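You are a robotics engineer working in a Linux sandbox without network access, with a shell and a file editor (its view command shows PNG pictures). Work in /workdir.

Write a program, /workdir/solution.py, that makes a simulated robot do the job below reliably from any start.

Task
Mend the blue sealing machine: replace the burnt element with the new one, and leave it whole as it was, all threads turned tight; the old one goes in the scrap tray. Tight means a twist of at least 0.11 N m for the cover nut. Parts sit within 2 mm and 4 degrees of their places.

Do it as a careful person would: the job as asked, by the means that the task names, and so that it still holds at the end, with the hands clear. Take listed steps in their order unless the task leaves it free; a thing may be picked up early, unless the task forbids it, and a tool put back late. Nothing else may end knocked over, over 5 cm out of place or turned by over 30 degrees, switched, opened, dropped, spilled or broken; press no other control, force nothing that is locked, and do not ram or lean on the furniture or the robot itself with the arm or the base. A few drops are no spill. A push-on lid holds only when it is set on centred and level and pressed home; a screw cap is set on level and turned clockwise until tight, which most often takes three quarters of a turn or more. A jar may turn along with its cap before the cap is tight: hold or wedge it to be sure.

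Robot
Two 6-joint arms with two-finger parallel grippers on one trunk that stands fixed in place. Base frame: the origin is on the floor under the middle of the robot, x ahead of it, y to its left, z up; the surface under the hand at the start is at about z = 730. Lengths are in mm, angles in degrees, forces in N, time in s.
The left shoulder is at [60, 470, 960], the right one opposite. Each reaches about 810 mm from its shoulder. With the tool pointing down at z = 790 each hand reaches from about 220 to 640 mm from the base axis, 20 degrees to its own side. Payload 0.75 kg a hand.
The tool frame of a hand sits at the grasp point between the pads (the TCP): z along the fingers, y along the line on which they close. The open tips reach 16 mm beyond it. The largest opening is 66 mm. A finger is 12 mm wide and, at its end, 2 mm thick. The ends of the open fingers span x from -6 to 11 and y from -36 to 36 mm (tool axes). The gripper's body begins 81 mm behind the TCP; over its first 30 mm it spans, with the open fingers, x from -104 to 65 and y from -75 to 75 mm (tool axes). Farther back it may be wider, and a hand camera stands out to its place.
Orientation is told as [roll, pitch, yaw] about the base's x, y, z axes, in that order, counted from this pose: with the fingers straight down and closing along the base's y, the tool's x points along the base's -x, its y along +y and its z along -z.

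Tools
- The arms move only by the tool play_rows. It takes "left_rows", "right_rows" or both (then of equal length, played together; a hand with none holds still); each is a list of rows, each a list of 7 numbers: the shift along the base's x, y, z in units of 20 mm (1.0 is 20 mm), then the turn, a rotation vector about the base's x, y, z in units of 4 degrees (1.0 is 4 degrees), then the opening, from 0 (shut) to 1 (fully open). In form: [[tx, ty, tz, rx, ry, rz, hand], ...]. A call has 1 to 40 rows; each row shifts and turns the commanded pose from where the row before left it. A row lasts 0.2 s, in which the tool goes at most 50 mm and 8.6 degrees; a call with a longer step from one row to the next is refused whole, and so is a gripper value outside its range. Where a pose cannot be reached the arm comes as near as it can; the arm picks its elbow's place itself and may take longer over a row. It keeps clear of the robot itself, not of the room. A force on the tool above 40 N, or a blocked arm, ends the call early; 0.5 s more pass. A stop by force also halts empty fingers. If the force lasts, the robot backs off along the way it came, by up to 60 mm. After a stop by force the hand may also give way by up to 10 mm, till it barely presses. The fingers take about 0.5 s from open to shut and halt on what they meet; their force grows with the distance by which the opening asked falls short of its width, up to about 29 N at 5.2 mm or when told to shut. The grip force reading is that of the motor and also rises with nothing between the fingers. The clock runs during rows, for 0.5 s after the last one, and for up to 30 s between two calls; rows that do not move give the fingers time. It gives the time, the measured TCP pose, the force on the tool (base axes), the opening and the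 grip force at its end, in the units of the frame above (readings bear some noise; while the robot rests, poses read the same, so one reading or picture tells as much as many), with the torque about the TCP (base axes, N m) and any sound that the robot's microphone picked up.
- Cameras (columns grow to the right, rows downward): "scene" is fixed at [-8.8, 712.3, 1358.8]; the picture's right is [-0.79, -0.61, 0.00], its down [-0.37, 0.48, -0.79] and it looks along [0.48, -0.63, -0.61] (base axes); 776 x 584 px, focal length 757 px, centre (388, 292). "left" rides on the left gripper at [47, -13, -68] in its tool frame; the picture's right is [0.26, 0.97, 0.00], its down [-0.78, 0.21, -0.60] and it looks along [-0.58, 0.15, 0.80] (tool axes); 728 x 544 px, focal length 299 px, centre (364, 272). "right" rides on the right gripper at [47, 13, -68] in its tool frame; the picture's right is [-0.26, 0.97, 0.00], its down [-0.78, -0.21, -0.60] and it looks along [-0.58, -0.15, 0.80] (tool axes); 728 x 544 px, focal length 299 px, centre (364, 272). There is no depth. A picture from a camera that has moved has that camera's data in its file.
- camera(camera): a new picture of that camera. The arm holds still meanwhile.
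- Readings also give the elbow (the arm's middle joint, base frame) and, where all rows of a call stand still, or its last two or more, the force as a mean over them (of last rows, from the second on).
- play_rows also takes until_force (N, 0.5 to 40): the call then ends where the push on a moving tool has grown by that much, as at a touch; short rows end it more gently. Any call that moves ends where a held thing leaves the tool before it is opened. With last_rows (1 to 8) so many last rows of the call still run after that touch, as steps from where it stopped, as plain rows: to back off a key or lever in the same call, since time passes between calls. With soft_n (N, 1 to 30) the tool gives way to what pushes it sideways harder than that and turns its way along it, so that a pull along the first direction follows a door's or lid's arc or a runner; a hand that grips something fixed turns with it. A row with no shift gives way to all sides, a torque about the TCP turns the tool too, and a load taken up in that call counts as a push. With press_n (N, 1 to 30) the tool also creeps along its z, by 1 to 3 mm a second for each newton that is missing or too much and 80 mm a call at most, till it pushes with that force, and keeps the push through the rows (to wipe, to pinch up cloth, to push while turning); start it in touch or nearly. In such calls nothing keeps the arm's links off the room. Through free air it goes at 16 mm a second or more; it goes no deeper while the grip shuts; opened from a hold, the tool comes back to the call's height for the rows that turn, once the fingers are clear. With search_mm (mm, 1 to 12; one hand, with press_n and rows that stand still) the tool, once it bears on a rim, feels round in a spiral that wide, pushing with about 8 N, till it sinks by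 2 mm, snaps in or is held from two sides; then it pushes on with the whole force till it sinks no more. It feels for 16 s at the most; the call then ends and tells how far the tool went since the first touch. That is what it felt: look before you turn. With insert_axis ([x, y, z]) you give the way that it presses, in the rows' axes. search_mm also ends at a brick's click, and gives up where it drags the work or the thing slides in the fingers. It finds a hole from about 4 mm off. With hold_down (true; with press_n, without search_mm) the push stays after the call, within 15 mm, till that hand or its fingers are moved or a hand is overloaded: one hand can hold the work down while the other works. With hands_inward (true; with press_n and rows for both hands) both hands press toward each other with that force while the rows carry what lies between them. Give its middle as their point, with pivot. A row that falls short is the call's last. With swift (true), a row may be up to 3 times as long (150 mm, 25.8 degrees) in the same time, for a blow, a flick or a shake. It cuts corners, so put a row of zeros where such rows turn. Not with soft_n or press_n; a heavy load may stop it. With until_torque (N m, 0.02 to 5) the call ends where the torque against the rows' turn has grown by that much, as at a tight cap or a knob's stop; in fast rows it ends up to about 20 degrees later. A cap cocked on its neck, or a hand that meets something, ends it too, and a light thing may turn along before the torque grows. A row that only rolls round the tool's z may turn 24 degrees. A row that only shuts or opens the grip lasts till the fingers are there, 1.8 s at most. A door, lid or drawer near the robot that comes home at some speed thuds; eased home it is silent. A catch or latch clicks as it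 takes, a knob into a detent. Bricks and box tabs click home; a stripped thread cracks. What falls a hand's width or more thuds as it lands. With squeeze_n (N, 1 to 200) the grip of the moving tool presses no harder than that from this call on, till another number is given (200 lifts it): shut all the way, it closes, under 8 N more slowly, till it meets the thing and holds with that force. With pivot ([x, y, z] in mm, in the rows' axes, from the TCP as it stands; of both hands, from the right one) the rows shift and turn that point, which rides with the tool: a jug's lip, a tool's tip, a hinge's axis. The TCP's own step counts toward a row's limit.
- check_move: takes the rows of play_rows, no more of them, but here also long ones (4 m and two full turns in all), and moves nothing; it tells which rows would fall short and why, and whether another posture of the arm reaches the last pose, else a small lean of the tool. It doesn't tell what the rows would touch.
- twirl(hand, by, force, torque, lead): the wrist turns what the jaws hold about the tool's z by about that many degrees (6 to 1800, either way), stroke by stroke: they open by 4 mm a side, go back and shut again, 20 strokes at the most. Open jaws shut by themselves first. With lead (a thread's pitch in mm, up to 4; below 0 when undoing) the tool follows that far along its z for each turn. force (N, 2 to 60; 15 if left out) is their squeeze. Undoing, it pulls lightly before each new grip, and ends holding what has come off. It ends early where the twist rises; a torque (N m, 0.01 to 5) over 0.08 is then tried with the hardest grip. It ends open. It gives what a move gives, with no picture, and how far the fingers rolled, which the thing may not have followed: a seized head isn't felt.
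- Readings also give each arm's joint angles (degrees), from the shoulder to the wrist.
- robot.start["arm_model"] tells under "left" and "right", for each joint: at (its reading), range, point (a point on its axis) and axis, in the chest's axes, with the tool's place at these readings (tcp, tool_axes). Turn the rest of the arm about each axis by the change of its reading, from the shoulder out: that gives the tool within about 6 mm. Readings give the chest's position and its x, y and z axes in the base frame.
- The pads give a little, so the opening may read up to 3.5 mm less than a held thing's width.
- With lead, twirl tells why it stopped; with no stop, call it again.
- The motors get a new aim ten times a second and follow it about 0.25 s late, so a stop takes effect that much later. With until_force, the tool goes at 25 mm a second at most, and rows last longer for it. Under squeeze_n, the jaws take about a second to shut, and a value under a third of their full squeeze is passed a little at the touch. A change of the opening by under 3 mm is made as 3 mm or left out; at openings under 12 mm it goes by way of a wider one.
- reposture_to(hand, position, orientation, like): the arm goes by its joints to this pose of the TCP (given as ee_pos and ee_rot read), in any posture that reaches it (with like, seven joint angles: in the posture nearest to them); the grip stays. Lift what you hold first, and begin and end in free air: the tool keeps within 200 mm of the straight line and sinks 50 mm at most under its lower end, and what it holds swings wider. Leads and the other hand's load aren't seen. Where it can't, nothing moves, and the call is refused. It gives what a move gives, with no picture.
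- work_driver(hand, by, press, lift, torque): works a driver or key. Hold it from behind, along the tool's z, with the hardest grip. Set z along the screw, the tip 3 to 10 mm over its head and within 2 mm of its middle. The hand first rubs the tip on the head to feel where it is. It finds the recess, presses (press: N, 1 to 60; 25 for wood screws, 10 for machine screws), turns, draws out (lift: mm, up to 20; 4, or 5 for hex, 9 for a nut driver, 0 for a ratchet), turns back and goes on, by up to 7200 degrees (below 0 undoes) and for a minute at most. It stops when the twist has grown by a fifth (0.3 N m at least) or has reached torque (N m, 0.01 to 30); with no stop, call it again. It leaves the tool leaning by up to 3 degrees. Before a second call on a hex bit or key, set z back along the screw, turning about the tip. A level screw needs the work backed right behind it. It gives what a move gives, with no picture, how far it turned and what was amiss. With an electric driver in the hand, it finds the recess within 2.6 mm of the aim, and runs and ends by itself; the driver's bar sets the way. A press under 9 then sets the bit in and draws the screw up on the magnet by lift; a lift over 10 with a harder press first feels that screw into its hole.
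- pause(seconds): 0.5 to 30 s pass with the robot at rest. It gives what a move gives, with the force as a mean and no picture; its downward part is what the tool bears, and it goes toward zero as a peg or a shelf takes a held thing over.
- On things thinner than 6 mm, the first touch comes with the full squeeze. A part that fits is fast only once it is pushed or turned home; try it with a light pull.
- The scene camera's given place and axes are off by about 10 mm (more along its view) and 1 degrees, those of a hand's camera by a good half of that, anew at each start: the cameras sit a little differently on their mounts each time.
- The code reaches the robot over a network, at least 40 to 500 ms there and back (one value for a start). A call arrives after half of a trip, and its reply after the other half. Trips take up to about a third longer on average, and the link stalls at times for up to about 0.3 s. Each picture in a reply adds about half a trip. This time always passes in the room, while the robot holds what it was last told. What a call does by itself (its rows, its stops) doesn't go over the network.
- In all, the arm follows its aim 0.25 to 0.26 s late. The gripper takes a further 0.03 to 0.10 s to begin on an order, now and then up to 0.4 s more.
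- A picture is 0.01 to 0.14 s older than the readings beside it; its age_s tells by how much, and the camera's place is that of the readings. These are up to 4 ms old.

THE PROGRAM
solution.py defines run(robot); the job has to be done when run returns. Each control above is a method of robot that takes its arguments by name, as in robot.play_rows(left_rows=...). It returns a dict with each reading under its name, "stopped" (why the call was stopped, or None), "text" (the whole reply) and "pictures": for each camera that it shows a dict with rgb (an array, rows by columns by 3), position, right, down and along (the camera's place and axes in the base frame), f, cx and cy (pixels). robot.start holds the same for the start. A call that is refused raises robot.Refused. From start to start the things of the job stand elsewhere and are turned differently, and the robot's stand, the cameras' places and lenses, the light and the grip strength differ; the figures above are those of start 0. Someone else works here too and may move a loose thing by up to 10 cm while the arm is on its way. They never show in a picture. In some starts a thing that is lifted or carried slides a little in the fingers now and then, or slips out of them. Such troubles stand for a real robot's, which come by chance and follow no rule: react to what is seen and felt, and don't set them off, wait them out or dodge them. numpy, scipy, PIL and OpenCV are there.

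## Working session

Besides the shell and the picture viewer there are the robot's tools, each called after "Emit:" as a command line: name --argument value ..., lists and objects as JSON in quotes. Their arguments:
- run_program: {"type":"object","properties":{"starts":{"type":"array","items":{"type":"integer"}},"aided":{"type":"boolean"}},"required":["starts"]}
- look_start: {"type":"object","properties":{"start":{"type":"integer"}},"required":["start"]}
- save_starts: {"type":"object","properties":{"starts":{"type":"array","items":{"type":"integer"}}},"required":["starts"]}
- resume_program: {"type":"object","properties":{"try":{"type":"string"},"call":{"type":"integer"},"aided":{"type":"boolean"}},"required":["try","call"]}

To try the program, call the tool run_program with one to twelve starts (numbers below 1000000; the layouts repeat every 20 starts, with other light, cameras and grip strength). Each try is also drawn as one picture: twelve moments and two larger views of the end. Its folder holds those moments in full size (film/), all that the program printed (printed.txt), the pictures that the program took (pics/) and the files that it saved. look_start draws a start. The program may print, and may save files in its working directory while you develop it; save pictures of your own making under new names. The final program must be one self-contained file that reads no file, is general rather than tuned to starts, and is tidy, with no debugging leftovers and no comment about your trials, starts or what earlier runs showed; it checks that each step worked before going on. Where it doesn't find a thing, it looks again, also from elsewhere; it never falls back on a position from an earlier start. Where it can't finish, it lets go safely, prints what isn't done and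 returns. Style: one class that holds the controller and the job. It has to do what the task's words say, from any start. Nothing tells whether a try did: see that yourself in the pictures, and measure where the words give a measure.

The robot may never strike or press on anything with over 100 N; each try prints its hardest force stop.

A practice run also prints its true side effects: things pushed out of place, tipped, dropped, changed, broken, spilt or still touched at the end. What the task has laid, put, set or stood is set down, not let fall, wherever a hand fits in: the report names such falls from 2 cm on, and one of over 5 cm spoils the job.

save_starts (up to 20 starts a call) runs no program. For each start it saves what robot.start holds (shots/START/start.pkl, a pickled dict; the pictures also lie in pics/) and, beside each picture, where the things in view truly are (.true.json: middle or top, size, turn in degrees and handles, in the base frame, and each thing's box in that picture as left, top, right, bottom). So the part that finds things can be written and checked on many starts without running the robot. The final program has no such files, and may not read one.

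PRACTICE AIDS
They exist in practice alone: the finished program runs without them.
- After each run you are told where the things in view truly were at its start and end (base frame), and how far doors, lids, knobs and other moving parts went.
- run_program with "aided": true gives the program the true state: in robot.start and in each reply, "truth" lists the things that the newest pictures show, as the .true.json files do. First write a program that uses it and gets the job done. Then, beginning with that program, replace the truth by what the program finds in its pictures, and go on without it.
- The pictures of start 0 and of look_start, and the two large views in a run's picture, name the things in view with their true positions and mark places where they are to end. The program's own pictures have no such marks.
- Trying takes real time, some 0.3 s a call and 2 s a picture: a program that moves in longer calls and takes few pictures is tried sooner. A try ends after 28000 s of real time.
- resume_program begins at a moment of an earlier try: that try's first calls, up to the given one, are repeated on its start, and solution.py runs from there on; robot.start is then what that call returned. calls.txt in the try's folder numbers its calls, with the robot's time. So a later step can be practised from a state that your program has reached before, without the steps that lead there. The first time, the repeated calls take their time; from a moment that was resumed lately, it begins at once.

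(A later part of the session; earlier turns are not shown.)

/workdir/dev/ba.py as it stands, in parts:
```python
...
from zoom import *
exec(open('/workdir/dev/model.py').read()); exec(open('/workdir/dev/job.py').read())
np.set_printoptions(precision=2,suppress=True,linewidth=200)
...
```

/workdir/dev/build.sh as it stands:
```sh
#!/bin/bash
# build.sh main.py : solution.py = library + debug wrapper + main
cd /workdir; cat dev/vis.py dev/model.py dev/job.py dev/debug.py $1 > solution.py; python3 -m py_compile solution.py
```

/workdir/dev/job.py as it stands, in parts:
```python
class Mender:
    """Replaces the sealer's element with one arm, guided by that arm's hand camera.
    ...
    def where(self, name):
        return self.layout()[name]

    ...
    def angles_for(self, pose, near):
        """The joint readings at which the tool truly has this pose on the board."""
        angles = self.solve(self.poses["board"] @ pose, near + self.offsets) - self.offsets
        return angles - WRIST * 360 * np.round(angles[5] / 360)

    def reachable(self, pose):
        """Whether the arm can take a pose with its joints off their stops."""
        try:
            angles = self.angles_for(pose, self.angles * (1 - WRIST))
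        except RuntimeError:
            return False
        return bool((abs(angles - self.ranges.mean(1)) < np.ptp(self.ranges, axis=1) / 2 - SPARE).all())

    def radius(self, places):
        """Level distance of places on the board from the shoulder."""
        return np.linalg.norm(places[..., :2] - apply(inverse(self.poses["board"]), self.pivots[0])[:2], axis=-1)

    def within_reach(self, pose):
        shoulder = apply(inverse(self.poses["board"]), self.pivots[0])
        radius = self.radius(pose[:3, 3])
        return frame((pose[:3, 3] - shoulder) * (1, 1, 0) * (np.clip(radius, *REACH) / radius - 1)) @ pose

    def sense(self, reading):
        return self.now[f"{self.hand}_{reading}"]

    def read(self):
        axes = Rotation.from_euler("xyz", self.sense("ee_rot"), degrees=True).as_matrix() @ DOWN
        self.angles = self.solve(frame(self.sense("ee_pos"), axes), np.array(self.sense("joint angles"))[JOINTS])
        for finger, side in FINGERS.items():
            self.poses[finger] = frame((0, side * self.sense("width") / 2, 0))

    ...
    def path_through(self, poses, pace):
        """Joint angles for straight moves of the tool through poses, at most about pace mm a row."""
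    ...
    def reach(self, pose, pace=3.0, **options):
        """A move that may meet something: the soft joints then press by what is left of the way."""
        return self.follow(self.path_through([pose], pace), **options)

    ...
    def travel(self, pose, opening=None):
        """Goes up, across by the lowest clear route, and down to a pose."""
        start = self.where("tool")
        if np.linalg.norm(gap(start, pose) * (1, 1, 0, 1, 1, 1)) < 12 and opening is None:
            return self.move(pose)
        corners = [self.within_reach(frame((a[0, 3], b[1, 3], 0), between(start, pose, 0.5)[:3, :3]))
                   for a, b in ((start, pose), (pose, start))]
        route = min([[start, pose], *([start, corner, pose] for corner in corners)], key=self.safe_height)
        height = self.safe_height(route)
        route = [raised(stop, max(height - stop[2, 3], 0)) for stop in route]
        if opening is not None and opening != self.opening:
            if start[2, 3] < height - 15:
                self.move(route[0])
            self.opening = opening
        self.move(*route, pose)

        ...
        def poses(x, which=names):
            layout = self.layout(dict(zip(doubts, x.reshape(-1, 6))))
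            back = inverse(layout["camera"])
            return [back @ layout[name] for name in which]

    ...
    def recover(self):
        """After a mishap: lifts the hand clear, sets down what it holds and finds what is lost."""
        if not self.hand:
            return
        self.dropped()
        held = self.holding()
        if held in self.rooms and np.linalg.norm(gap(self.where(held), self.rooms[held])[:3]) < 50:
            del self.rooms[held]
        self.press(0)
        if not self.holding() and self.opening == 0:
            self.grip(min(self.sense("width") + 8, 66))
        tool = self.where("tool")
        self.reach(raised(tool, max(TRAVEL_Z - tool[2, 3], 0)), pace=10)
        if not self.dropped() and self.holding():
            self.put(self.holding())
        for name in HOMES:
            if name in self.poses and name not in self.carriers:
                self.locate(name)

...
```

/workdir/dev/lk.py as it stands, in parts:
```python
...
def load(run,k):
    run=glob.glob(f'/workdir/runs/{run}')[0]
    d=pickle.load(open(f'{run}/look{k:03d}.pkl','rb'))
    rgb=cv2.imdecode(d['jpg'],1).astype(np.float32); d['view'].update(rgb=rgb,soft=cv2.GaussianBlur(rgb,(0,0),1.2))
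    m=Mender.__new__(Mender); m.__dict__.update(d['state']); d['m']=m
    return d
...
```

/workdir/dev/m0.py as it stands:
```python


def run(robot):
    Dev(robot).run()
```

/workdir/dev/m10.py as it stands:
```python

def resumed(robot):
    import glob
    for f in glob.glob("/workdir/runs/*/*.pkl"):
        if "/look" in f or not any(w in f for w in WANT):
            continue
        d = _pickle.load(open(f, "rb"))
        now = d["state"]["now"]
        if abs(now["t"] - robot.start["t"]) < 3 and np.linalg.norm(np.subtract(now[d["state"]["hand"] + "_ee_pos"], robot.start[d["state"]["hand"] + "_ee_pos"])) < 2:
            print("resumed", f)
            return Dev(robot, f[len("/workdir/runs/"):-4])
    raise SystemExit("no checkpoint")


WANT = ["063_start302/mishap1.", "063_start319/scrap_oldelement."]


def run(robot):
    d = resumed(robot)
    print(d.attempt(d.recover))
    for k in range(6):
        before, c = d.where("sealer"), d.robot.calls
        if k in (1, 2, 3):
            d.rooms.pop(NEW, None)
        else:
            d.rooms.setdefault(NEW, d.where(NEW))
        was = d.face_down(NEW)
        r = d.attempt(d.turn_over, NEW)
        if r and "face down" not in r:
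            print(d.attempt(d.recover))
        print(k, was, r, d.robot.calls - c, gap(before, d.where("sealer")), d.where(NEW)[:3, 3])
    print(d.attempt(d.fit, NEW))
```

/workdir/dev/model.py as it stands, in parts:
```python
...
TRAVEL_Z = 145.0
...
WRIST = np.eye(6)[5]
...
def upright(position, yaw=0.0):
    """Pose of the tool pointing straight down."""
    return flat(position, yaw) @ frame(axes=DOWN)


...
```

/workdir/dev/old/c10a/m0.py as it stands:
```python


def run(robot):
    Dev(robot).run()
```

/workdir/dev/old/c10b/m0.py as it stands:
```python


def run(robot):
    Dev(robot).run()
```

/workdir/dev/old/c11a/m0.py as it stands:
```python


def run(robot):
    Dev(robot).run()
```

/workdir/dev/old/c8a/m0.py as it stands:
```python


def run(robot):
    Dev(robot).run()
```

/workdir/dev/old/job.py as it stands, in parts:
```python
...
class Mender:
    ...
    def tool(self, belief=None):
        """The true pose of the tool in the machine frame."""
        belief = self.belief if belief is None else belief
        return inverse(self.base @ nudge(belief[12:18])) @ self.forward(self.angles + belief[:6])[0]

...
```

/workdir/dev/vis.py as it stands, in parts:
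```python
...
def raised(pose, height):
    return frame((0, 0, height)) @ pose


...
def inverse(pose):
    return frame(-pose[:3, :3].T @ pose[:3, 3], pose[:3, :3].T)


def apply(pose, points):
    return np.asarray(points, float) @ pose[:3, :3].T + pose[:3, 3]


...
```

Emit:
resume_program --try "063_start319" --call 364

```text
start 319: the program crashed; ended at 898 s after 83 calls; force stops 0; side effects: none; picture: runs/066_start319/film.png
truly, at the start (base frame, mm): new element middle [315.0, -50.0, 756.0], turned -90.0 degrees; non-stick cover middle [430.0, -160.0, 803.0], turned -90.0 degrees; terminal cap middle [430.0, -72.0, 815.0], turned -90.0 degrees; terminal cap middle [430.0, -248.0, 815.0], turned -90.0 degrees; cover nut middle [402.0, -118.0, 807.0], turned -90.0 degrees; cover nut middle [458.0, -202.0, 807.0], turned -90.0 degrees; burnt element middle [430.0, -160.0, 805.0], turned -90.0 degrees; scrap tray top [310.0, -330.0, 744.0], turned -90.0 degrees; blue sealing machine middle [425.0, -160.0, 794.0], turned -90.0 degrees; sealing machine arm middle [430.0, -413.0, 843.0], turned to 178.0 degrees (shut 0.0, open 178.0); sealer repair work board middle [355.0, -180.0, 742.0], turned -90.0 degrees; scrap tray middle [310.0, -330.0, 751.0], turned -90.0 degrees; sealer repair leaflet middle [680.0, -131.0, 863.0], turned -95.0 degrees
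truly, at the end (base frame, mm): new element middle [359.0, -18.0, 742.0], turned -89.0 degrees; non-stick cover middle [322.0, -542.0, 746.0], turned -89.0 degrees; terminal cap middle [351.0, -132.0, 748.0], turned 1.0 degrees; cover nut middle [261.0, -124.0, 748.0], turned 136.0 degrees; cover nut middle [266.0, -76.0, 748.0], turned 152.0 degrees; burnt element middle [311.0, -327.0, 746.0], turned -90.0 degrees; scrap tray top [310.0, -330.0, 744.0], turned -90.0 degrees; blue sealing machine middle [423.0, -161.0, 794.0], turned -89.0 degrees; sealer repair work board middle [355.0, -180.0, 742.0], turned -90.0 degrees; kitchen scale tare button middle [514.0, 445.0, 779.0], slid to -0.0 (shut 0.0, open 2.0); sealer repair leaflet middle [680.0, -131.0, 863.0], turned -95.0 degrees; marker pen middle [510.0, 630.0, 769.0], turned -172.0 degrees; scrap tray middle [310.0, -330.0, 751.0], turned -90.0 degrees; kitchen scale middle [600.0, 500.0, 769.0], turned -90.0 degrees
truly, parts that move: sealing machine arm turns from 0 (shut) to 178 (open) degrees: 178 at the start, 178 to 178 on the way, 178 at the end; kitchen scale tare button slides from 0 (shut) to 2 (open) mm: -0 at the start, -0 to -0 on the way, -0 at the end
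resumed /workdir/runs/063_start319/scrap_oldelement.pkl
None
mishap t=778 call 401 turn_over new element the new element lies face down
0 False the new element lies face down 35 [0. 0. 0. 0. 0. 0.] [-115.63  100.99   13.68]
mishap t=896 call 446 turn_over new element a pose is out of reach
mishap t=898 call 447 recover a pose is out of reach
a pose is out of reach
1 True a pose is out of reach 46 [-0.16 -0.15 -0.   -0.    0.    0.14] [-70.02 144.65  -0.  ]
Traceback (most recent call last):
  File "solution.py", line 1674, in run
    was = d.face_down(NEW)
  File "solution.py", line 1230, in face_down
    self.locate(name)
    ~~~~~~~~~~~^^^^^^
  File "solution.py", line 951, in locate
    if self.confirm(name, last):
       ~~~~~~~~~~~~^^^^^^^^^^^^
  File "solution.py", line 937, in confirm
    view = self.view_from(pose[:3, 3], height, 0 if self.radius(pose[:3, 3]) > REACH[0] - 30 else 90 * self.spin)
  File "solution.py", line 928, in view_from
    self.travel(raised(pose, max(height, self.safe_height([pose, pose]))), None if self.holding() else 66.0)
    ~~~~~~~~~~~^^^^^^^^^^^^^^^^^^^^^^^^^^^^^^^^^^^^^^^^^^^^^^^^^^^^^^^^^^^^^^^^^^^^^^^^^^^^^^^^^^^^^^^^^^^^^
  File "solution.py", line 790, in travel
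    self.move(route[0])
    ~~~~~~~~~^^^^^^^^^^
  File "solution.py", line 745, in move
    stopped = self.follow(self.path_through(poses, pace))
                          ~~~~~~~~~~~~~~~~~^^^^^^^^^^^^^
  File "solution.py", line 730, in path_through
    end = self.angles_for(between(start, pose, share), end)
  File "solution.py", line 663, in angles_for
    angles = self.solve(self.poses["board"] @ pose, near + self.offsets) - self.offsets
             ~~~~~~~~~~^^^^^^^^^^^^^^^^^^^^^^^^^^^^^^^^^^^^^^^^^^^^^^^^^
  File "solution.py", line 659, in solve
    raise RuntimeError("a pose is out of reach")
RuntimeError: a pose is out of reach
```

```bash
cd /workdir; tail -42 runs/066_start319/log.txt | cut -c1-230
```

```text
      . [410] t=793.5 p=[-112.75  150.22   37.69] yaw=-90.0 tilt=[-0.25 -0.63] F=[-5.8, -10.5, 1.3] M=[0.08, -0.1, -0.09] w=25.8 g=0.1 lag=[ 0.24  0.27  0.02  0.57 -0.41 -0.65]
      . [411] t=794.8 p=[-113.07  150.73   36.9 ] yaw=-90.1 tilt=[-0.22 -0.23] F=[4.8, 9.3, -3.7] M=[0.07, -0.06, -0.07] w=25.8 g=0.2 lag=[-0.19 -0.92  0.34  0.37 -0.07 -0.63]
look 93 [412] board:0.69/203[-0.18 -0.35 -0.06] sealer:0.00/0[0. 0. 0.] new element:0.69/203[-0.06 -0.2  -0.12  0.08]
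      . [413] t=796.5 p=[-110.69  152.43   28.29] yaw=-89.9 tilt=[0.31 0.32] F=[-3.7, -7.6, 3.0] M=[0.08, 0.04, -0.11] w=25.8 g=0.1 lag=[-0.27  0.61 -0.17  0.08 -0.01 -0.51]
      . [414] t=797.8 p=[-112.48  150.94   27.03] yaw=-90.2 tilt=[-0.14 -0.24] F=[-5.8, -8.4, 2.2] M=[0.08, -0.09, 0.14] w=25.8 g=0.0 lag=[-0.38  0.58 -0.1   0.45 -0.33  0.03]
      . [415] t=799.1 p=[-111.29  150.92   26.75] yaw=-90.2 tilt=[-0.01  0.05] F=[2.8, 7.1, -0.2] M=[-0.07, 0.11, -0.13] w=25.8 g=0.1 lag=[-0.38  0.04  0.41  0.41 -0.2  -0.65]
look 94 [416] board:0.60/222[-0.12 -0.5  -0.05] sealer:0.00/0[0. 0. 0.] new element:0.60/222[ 0.01  0.01 -0.09 -0.01]
      . [417] t=801.0 p=[-111.01  150.85   26.56] yaw=-90.2 tilt=[0.01 0.3 ] F=[3.1, 7.8, 0.9] M=[-0.22, 0.04, -0.08] w=12.7 g=33.3 lag=[-0.33  0.01  0.34  0.36 -0.03 -0.55]
      . [418] t=803.9 p=[-110.57  150.07   41.33] yaw=-90.1 tilt=[-0.28  0.1 ] F=[2.5, 4.9, -4.8] M=[-0.09, 0.06, -0.1] w=12.7 g=33.0 lag=[-0.17 -0.94  0.06  0.17 -0.32 -0.2 ]
      . [420] t=815.9 p=[-150.16   -0.54  148.24] yaw=-0.2 tilt=[-40.49   0.27] F=[2.7, 1.4, 2.0] M=[-0.12, 0.15, -0.06] w=12.7 g=33.2 lag=[-0.03  0.48  1.07 -0.08 -0.86 -0.68]
      . [421] t=817.2 p=[-150.28   -1.25  147.33] yaw=-0.4 tilt=[-40.56   0.42] F=[2.0, 1.2, 2.0] M=[-0.19, 0.05, 0.02] w=13.4 g=8.9 lag=[ 0.09  0.48  0.29 -0.17 -0.14 -0.56]
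      . [423] t=830.7 p=[76.36 -0.83 80.83] yaw=0.2 tilt=[-0.31  0.24] F=[0.4, 0.7, 3.5] M=[-0.09, 0.08, -0.06] w=13.4 g=7.3 lag=[-0.06  0.13  0.99 -0.56 -0.54  0.04]
      . [424] t=832.0 p=[75.96 -1.44 80.31] yaw=0.1 tilt=[-0.52  0.16] F=[-4.6, -3.6, 3.5] M=[0.03, 0.04, -0.05] w=12.7 g=32.8 lag=[-0.01  0.07  1.   -0.61 -0.71  0.  ]
      . [425] t=840.7 p=[-102.59 -331.39  222.09] yaw=0.1 tilt=[ 0.24 -0.  ] F=[0.6, 1.0, -4.9] M=[-0.05, -0.09, -0.11] w=12.7 g=33.1 lag=[-0.   -0.05 -0.02 -0.63 -0.66 -0.19]
look 95 [426] board:0.86/11[ 0.03 -0.    0.01] sealer:0.86/11[0.28 0.   0.07]
      . [427] t=847.7 p=[-78.39  58.28 216.6 ] yaw=-0.3 tilt=[-0.31 -0.22] F=[-7.2, -9.0, -2.1] M=[0.14, -0.03, 0.1] w=12.7 g=32.9 lag=[ 0.42  0.15 -0.16 -0.05 -0.03  0.31]
look 96 [428] board:0.90/127[-0.54 -0.02  0.03] sealer:0.90/127[-0.22 -0.19  0.15]
      . [429] t=852.0 p=[ -98.03 -129.59  222.72] yaw=0.6 tilt=[ 0.34 -0.05] F=[6.3, 5.3, 0.8] M=[-0.08, 0.02, -0.08] w=12.7 g=33.1 lag=[ 0.04 -0.79  1.05 -0.2  -0.55  0.08]
look 97 [430] board:0.91/270[-0.7   0.06  0.05] sealer:0.91/270[-0.29  1.3   0.03]
      . [431] t=857.0 p=[  77.97 -149.9   214.7 ] yaw=0.1 tilt=[-0.62 -0.22] F=[1.8, 1.0, -3.3] M=[0.05, -0.02, -0.12] w=12.7 g=33.0 lag=[-0.27 -1.15 -0.63  0.07  0.08 -0.67]
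look 98 [432] board:0.97/81[ 0.07 -0.   -0.05] sealer:0.97/81[-0.34 -0.04 -0.07]
      . [433] t=864.7 p=[-150.5    37.4   222.87] yaw=-0.0 tilt=[0.46 0.2 ] F=[5.5, 7.9, 0.1] M=[-0.05, -0.06, 0.1] w=12.7 g=33.5 lag=[ 0.6  -0.52  0.25 -0.02  0.07  0.53]
look 99 [434] board:0.83/35[-0.72  0.01  0.01] sealer:0.83/35[ 1.25 -1.08  0.06]
      . [435] t=872.4 p=[ -99.54 -330.12  221.77] yaw=0.3 tilt=[ 0.3  -0.21] F=[-3.5, 1.2, -1.4] M=[-0.02, 0.11, -0.05] w=12.7 g=33.0 lag=[-0.3   0.75 -0.39 -0.22 -0.15 -0.38]
look 100 [436] board:0.80/10[ 0.17 -0.01  0.02] sealer:0.80/10[1.12 0.   0.2 ]
      . [437] t=879.4 p=[-79.32  57.52 217.51] yaw=-0.5 tilt=[-0.22 -0.32] F=[-6.1, -8.8, -2.7] M=[0.12, -0.02, 0.07] w=12.7 g=33.1 lag=[ 0.22  0.67 -0.81  0.1   0.13  0.07]
look 101 [438] board:0.90/123[-0.42 -0.03  0.02] sealer:0.90/123[ 0.69 -1.21  0.03]
      . [439] t=886.9 p=[-63.45 193.89  30.95] yaw=90.1 tilt=[-0.75  0.45] F=[1.8, 2.3, 3.5] M=[-0.16, 0.01, -0.08] w=12.7 g=33.0 lag=[ 0.6   0.31  0.98 -0.65 -0.79  0.41]
look 102 [440] board:0.00/0[-0. -0. -0.] sealer:0.00/0[0. 0. 0.] new element:0.64/94[-0.13  0.27 -1.92  1.66  0.05 -1.02]
      . [441] t=888.5 p=[-66.6  191.12  15.48] yaw=90.9 tilt=[-0.24 -2.04] F=[-9.0, -16.2, 3.3] M=[-0.1, 0.0, 0.09] w=12.7 g=33.2 lag=[ 0.47  0.52 -0.98 -0.34  0.25  0.55]
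      . [442] t=889.8 p=[-66.36 196.62  21.88] yaw=91.0 tilt=[-0.17 -1.15] F=[-4.1, -8.8, -2.0] M=[0.11, -0.12, 0.1] w=12.7 g=33.2 lag=[ 0.35 -0.96  0.24 -0.27 -0.08  0.71]
      . [443] t=891.7 p=[-65.05 196.91  16.93] yaw=90.7 tilt=[ 0.22 -1.16] F=[-0.4, -0.9, 4.2] M=[-0.27, 0.11, 0.05] w=12.7 g=33.2 lag=[-0.02  0.25  1.24 -0.43 -0.62  0.31]
      . [444] t=892.9 p=[-65.02 199.2   20.7 ] yaw=90.6 tilt=[-0.06 -0.94] F=[-10.4, -16.2, 2.0] M=[0.06, -0.13, 0.04] w=12.7 g=33.1 lag=[ 0.01 -0.41  1.57 -0.36 -1.12  0.06]
      . [445] t=894.4 p=[-64.71 199.79  21.  ] yaw=90.6 tilt=[-0.06 -0.95] F=[-9.7, -16.7, 1.8] M=[0.12, -0.04, 0.03] w=25.8 g=0.0 lag=[ 0.   -0.68  2.17 -0.36 -1.45  0.05]
      . [446] t=896.3 p=[-66.34 196.9   28.25] yaw=90.6 tilt=[-0.52 -1.92] F=[-1.3, -2.2, -4.7] M=[0.14, -0.01, 0.08] w=25.8 g=0.1 lag=[-0.06 -2.12  1.49 -0.22 -0.86 -0.1 ]
== MISHAP turn_over ('new element',) RuntimeError('a pose is out of reach') solve <- angles_for <- path_through <- move <- travel <- view_from <- confirm <- locate <- face_down <- turn_over <- wrapped
   truth 
== checkpoint mishap2 446 896.3
      . [447] t=897.7 p=[-65.94 197.9   28.96] yaw=90.7 tilt=[-0.4  -1.63] F=[3.6, 6.7, -1.9] M=[0.01, -0.08, -0.01] w=25.8 g=0.1 lag=[-0.    0.08 -0.01 -0.05  0.25  0.02]
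== MISHAP recover () RuntimeError('a pose is out of reach') solve <- angles_for <- path_through <- reach <- recover <- wrapped
   truth 
== checkpoint mishap3 447 897.7
```

```bash
cd /workdir; python3 - <<'EOF'
p='/workdir/dev/job.py'; s=open(p).read()
s=s.replace('''    def sense(self, reading):
''','''    def lifted(self, pose, height):
        """A pose at a height at least, and nearer the shoulder if it is out of reach there."""
        pose = raised(pose, max(height - pose[2, 3], 0))
        return pose if self.reachable(pose) else self.within_reach(pose)

    def sense(self, reading):
''')
a='''        route = [raised(stop, max(height - stop[2, 3], 0)) for stop in route]
'''
assert a in s
s=s.replace(a,'''        route = [self.lifted(stop, height) for stop in route]
''')
a='''        tool = self.where("tool")
        self.reach(raised(tool, max(TRAVEL_Z - tool[2, 3], 0)), pace=10)
'''
assert a in s
s=s.replace(a,'''        self.reach(self.lifted(self.where("tool"), TRAVEL_Z), pace=10)
''')
open(p,'w').write(s)
EOF
bash dev/build.sh dev/m10.py
cat > /tmp/t53.py <<'EOF'
exec(open('/workdir/dev/lk.py').read().split("if __name__")[0])
d=pickle.load(open('/workdir/runs/066_start319/mishap3.pkl','rb'))
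m=Mender.__new__(Mender); m.__dict__.update(d['state'])
t=m.where('tool'); print(m.radius(t[:3,3]), m.angles)
p=m.lifted(t,145); print(p[:3,3], m.radius(p[:3,3]))
print(np.array(m.path_through([p],10)))
for r in (560,570,580,590,600):
    sh=apply(inverse(m.poses['board']),m.pivots[0])
    print(r,[ (z,m.angles_for(upright((sh[0]+r*.5,sh[1]+r*.866,z),0),m.angles*(1-WRIST))[2].round()) if m.reachable(upright((sh[0]+r*.5,sh[1]+r*.866,z),0)) else (z,None) for z in (10,80,145,220,280)])
EOF
python3 /tmp/t53.py
```

```text
587.1786995065748 [ 58.77  66.2   34.87   1.15  81.5  -27.84]
[-86.07 172.48 145.  ] 560.0000000000001
[[ 58.77  65.52  35.56   1.15  81.5  -27.85]
 [ 58.77  64.78  36.29   1.15  81.51 -27.85]
 [ 58.77  63.9   37.12   1.15  81.56 -27.85]
 [ 58.77  62.85  38.06   1.15  81.66 -27.85]
 [ 58.76  61.64  39.1    1.15  81.84 -27.86]
 [ 58.76  60.28  40.18   1.15  82.12 -27.86]
 [ 58.76  58.83  41.24   1.15  82.51 -27.87]
 [ 58.76  57.35  42.21   1.16  83.01 -27.88]
 [ 58.75  55.91  43.05   1.16  83.61 -27.88]
 [ 58.75  54.57  43.73   1.16  84.28 -27.89]
 [ 58.75  53.37  44.24   1.16  84.96 -27.89]
 [ 58.74  52.35  44.6    1.16  85.62 -27.9 ]
 [ 58.74  51.51  44.85   1.16  86.22 -27.9 ]
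 [ 58.74  50.84  45.     1.16  86.74 -27.91]
 [ 58.74  50.3   45.09   1.16  87.18 -27.91]
 [ 58.74  49.88  45.15   1.16  87.55 -27.91]
 [ 58.74  49.5   45.19   1.16  87.89 -27.92]]
560 [(10, np.float64(56.0)), (80, np.float64(54.0)), (145, np.float64(49.0)), (220, np.float64(33.0)), (280, None)]
570 [(10, np.float64(51.0)), (80, np.float64(49.0)), (145, np.float64(42.0)), (220, np.float64(19.0)), (280, None)]
580 [(10, np.float64(45.0)), (80, np.float64(43.0)), (145, np.float64(34.0)), (220, None), (280, None)]
590 [(10, np.float64(37.0)), (80, np.float64(35.0)), (145, np.float64(22.0)), (220, None), (280, None)]
600 [(10, None), (80, None), (145, None), (220, None), (280, None)]
```

Emit:
resume_program --try "063_start319" --call 364

```text
start 319: the program ran to its end; ended at 1484 s after 311 calls; force stops 0; side effects: none; picture: runs/067_start319/film.png
truly, at the start (base frame, mm): new element middle [315.0, -50.0, 756.0], turned -90.0 degrees; non-stick cover middle [430.0, -160.0, 803.0], turned -90.0 degrees; terminal cap middle [430.0, -72.0, 815.0], turned -90.0 degrees; terminal cap middle [430.0, -248.0, 815.0], turned -90.0 degrees; cover nut middle [402.0, -118.0, 807.0], turned -90.0 degrees; cover nut middle [458.0, -202.0, 807.0], turned -90.0 degrees; burnt element middle [430.0, -160.0, 805.0], turned -90.0 degrees; scrap tray top [310.0, -330.0, 744.0], turned -90.0 degrees; blue sealing machine middle [425.0, -160.0, 794.0], turned -90.0 degrees; sealing machine arm middle [430.0, -413.0, 843.0], turned to 178.0 degrees (shut 0.0, open 178.0); sealer repair work board middle [355.0, -180.0, 742.0], turned -90.0 degrees; scrap tray middle [310.0, -330.0, 751.0], turned -90.0 degrees; sealer repair leaflet middle [680.0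, -131.0, 863.0], turned -95.0 degrees
truly, at the end (base frame, mm): new element middle [428.0, -161.0, 805.0], turned 91.0 degrees; non-stick cover middle [322.0, -542.0, 746.0], turned -89.0 degrees; terminal cap middle [350.0, -135.0, 748.0], turned 0.0 degrees; burnt element middle [311.0, -327.0, 746.0], turned -90.0 degrees; scrap tray top [310.0, -330.0, 744.0], turned -90.0 degrees; blue sealing machine middle [423.0, -161.0, 794.0], turned -89.0 degrees; sealer repair work board middle [355.0, -180.0, 742.0], turned -90.0 degrees; sealer repair leaflet middle [680.0, -131.0, 863.0], turned -95.0 degrees; sealing machine arm middle [432.0, -413.0, 843.0], turned to 178.0 degrees (shut 0.0, open 178.0); scrap tray middle [310.0, -330.0, 751.0], turned -90.0 degrees; kitchen scale tare button middle [514.0, 445.0, 779.0], slid to -0.0 (shut 0.0, open 2.0); marker pen middle [510.0, 630.0, 769.0], turned -172.0 degrees; kitchen scale middle [600.0, 500.0, 769.0], turned -90.0 degrees
truly, parts that move: sealing machine arm turns from 0 (shut) to 178 (open) degrees: 178 at the start, 178 to 178 on the way, 178 at the end; kitchen scale tare button slides from 0 (shut) to 2 (open) mm: -0 at the start, -0 to -0 on the way, -0 at the end
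resumed /workdir/runs/063_start319/scrap_oldelement.pkl
None
mishap t=778 call 401 turn_over new element the new element lies face down
0 False the new element lies face down 35 [0. 0. 0. 0. 0. 0.] [-114.76  106.07   13.59]
1 True None 48 [-0.13 -0.12 -0.   -0.    0.    0.18] [-69.48 137.36  -0.16]
mishap t=1030 call 497 turn_over new element the new element lies face down
2 False the new element lies face down 48 [ 0.17 -0.22 -0.   -0.    0.    0.01] [-67.8  133.86  -0.37]
mishap t=1042 call 504 turn_over new element the new element is not where it was
None
3 True the new element is not where it was 9 [0. 0. 0. 0. 0. 0.] [-67.67 134.01  -0.43]
4 True None 75 [-0.53  1.32 -0.   -0.    0.   -0.17] [-136.36  153.32   -0.28]
mishap t=1331 call 613 turn_over new element the new element lies face down
5 False the new element lies face down 32 [0. 0. 0. 0. 0. 0.] [-137.62  156.63   -0.48]
None
```

```bash
cd /workdir; bash dev/build.sh dev/m0.py; mkdir -p dev/old/c12b; cp dev/{vis,model,job,debug}.py dev/old/c12b/
```

```text
(no output)
```

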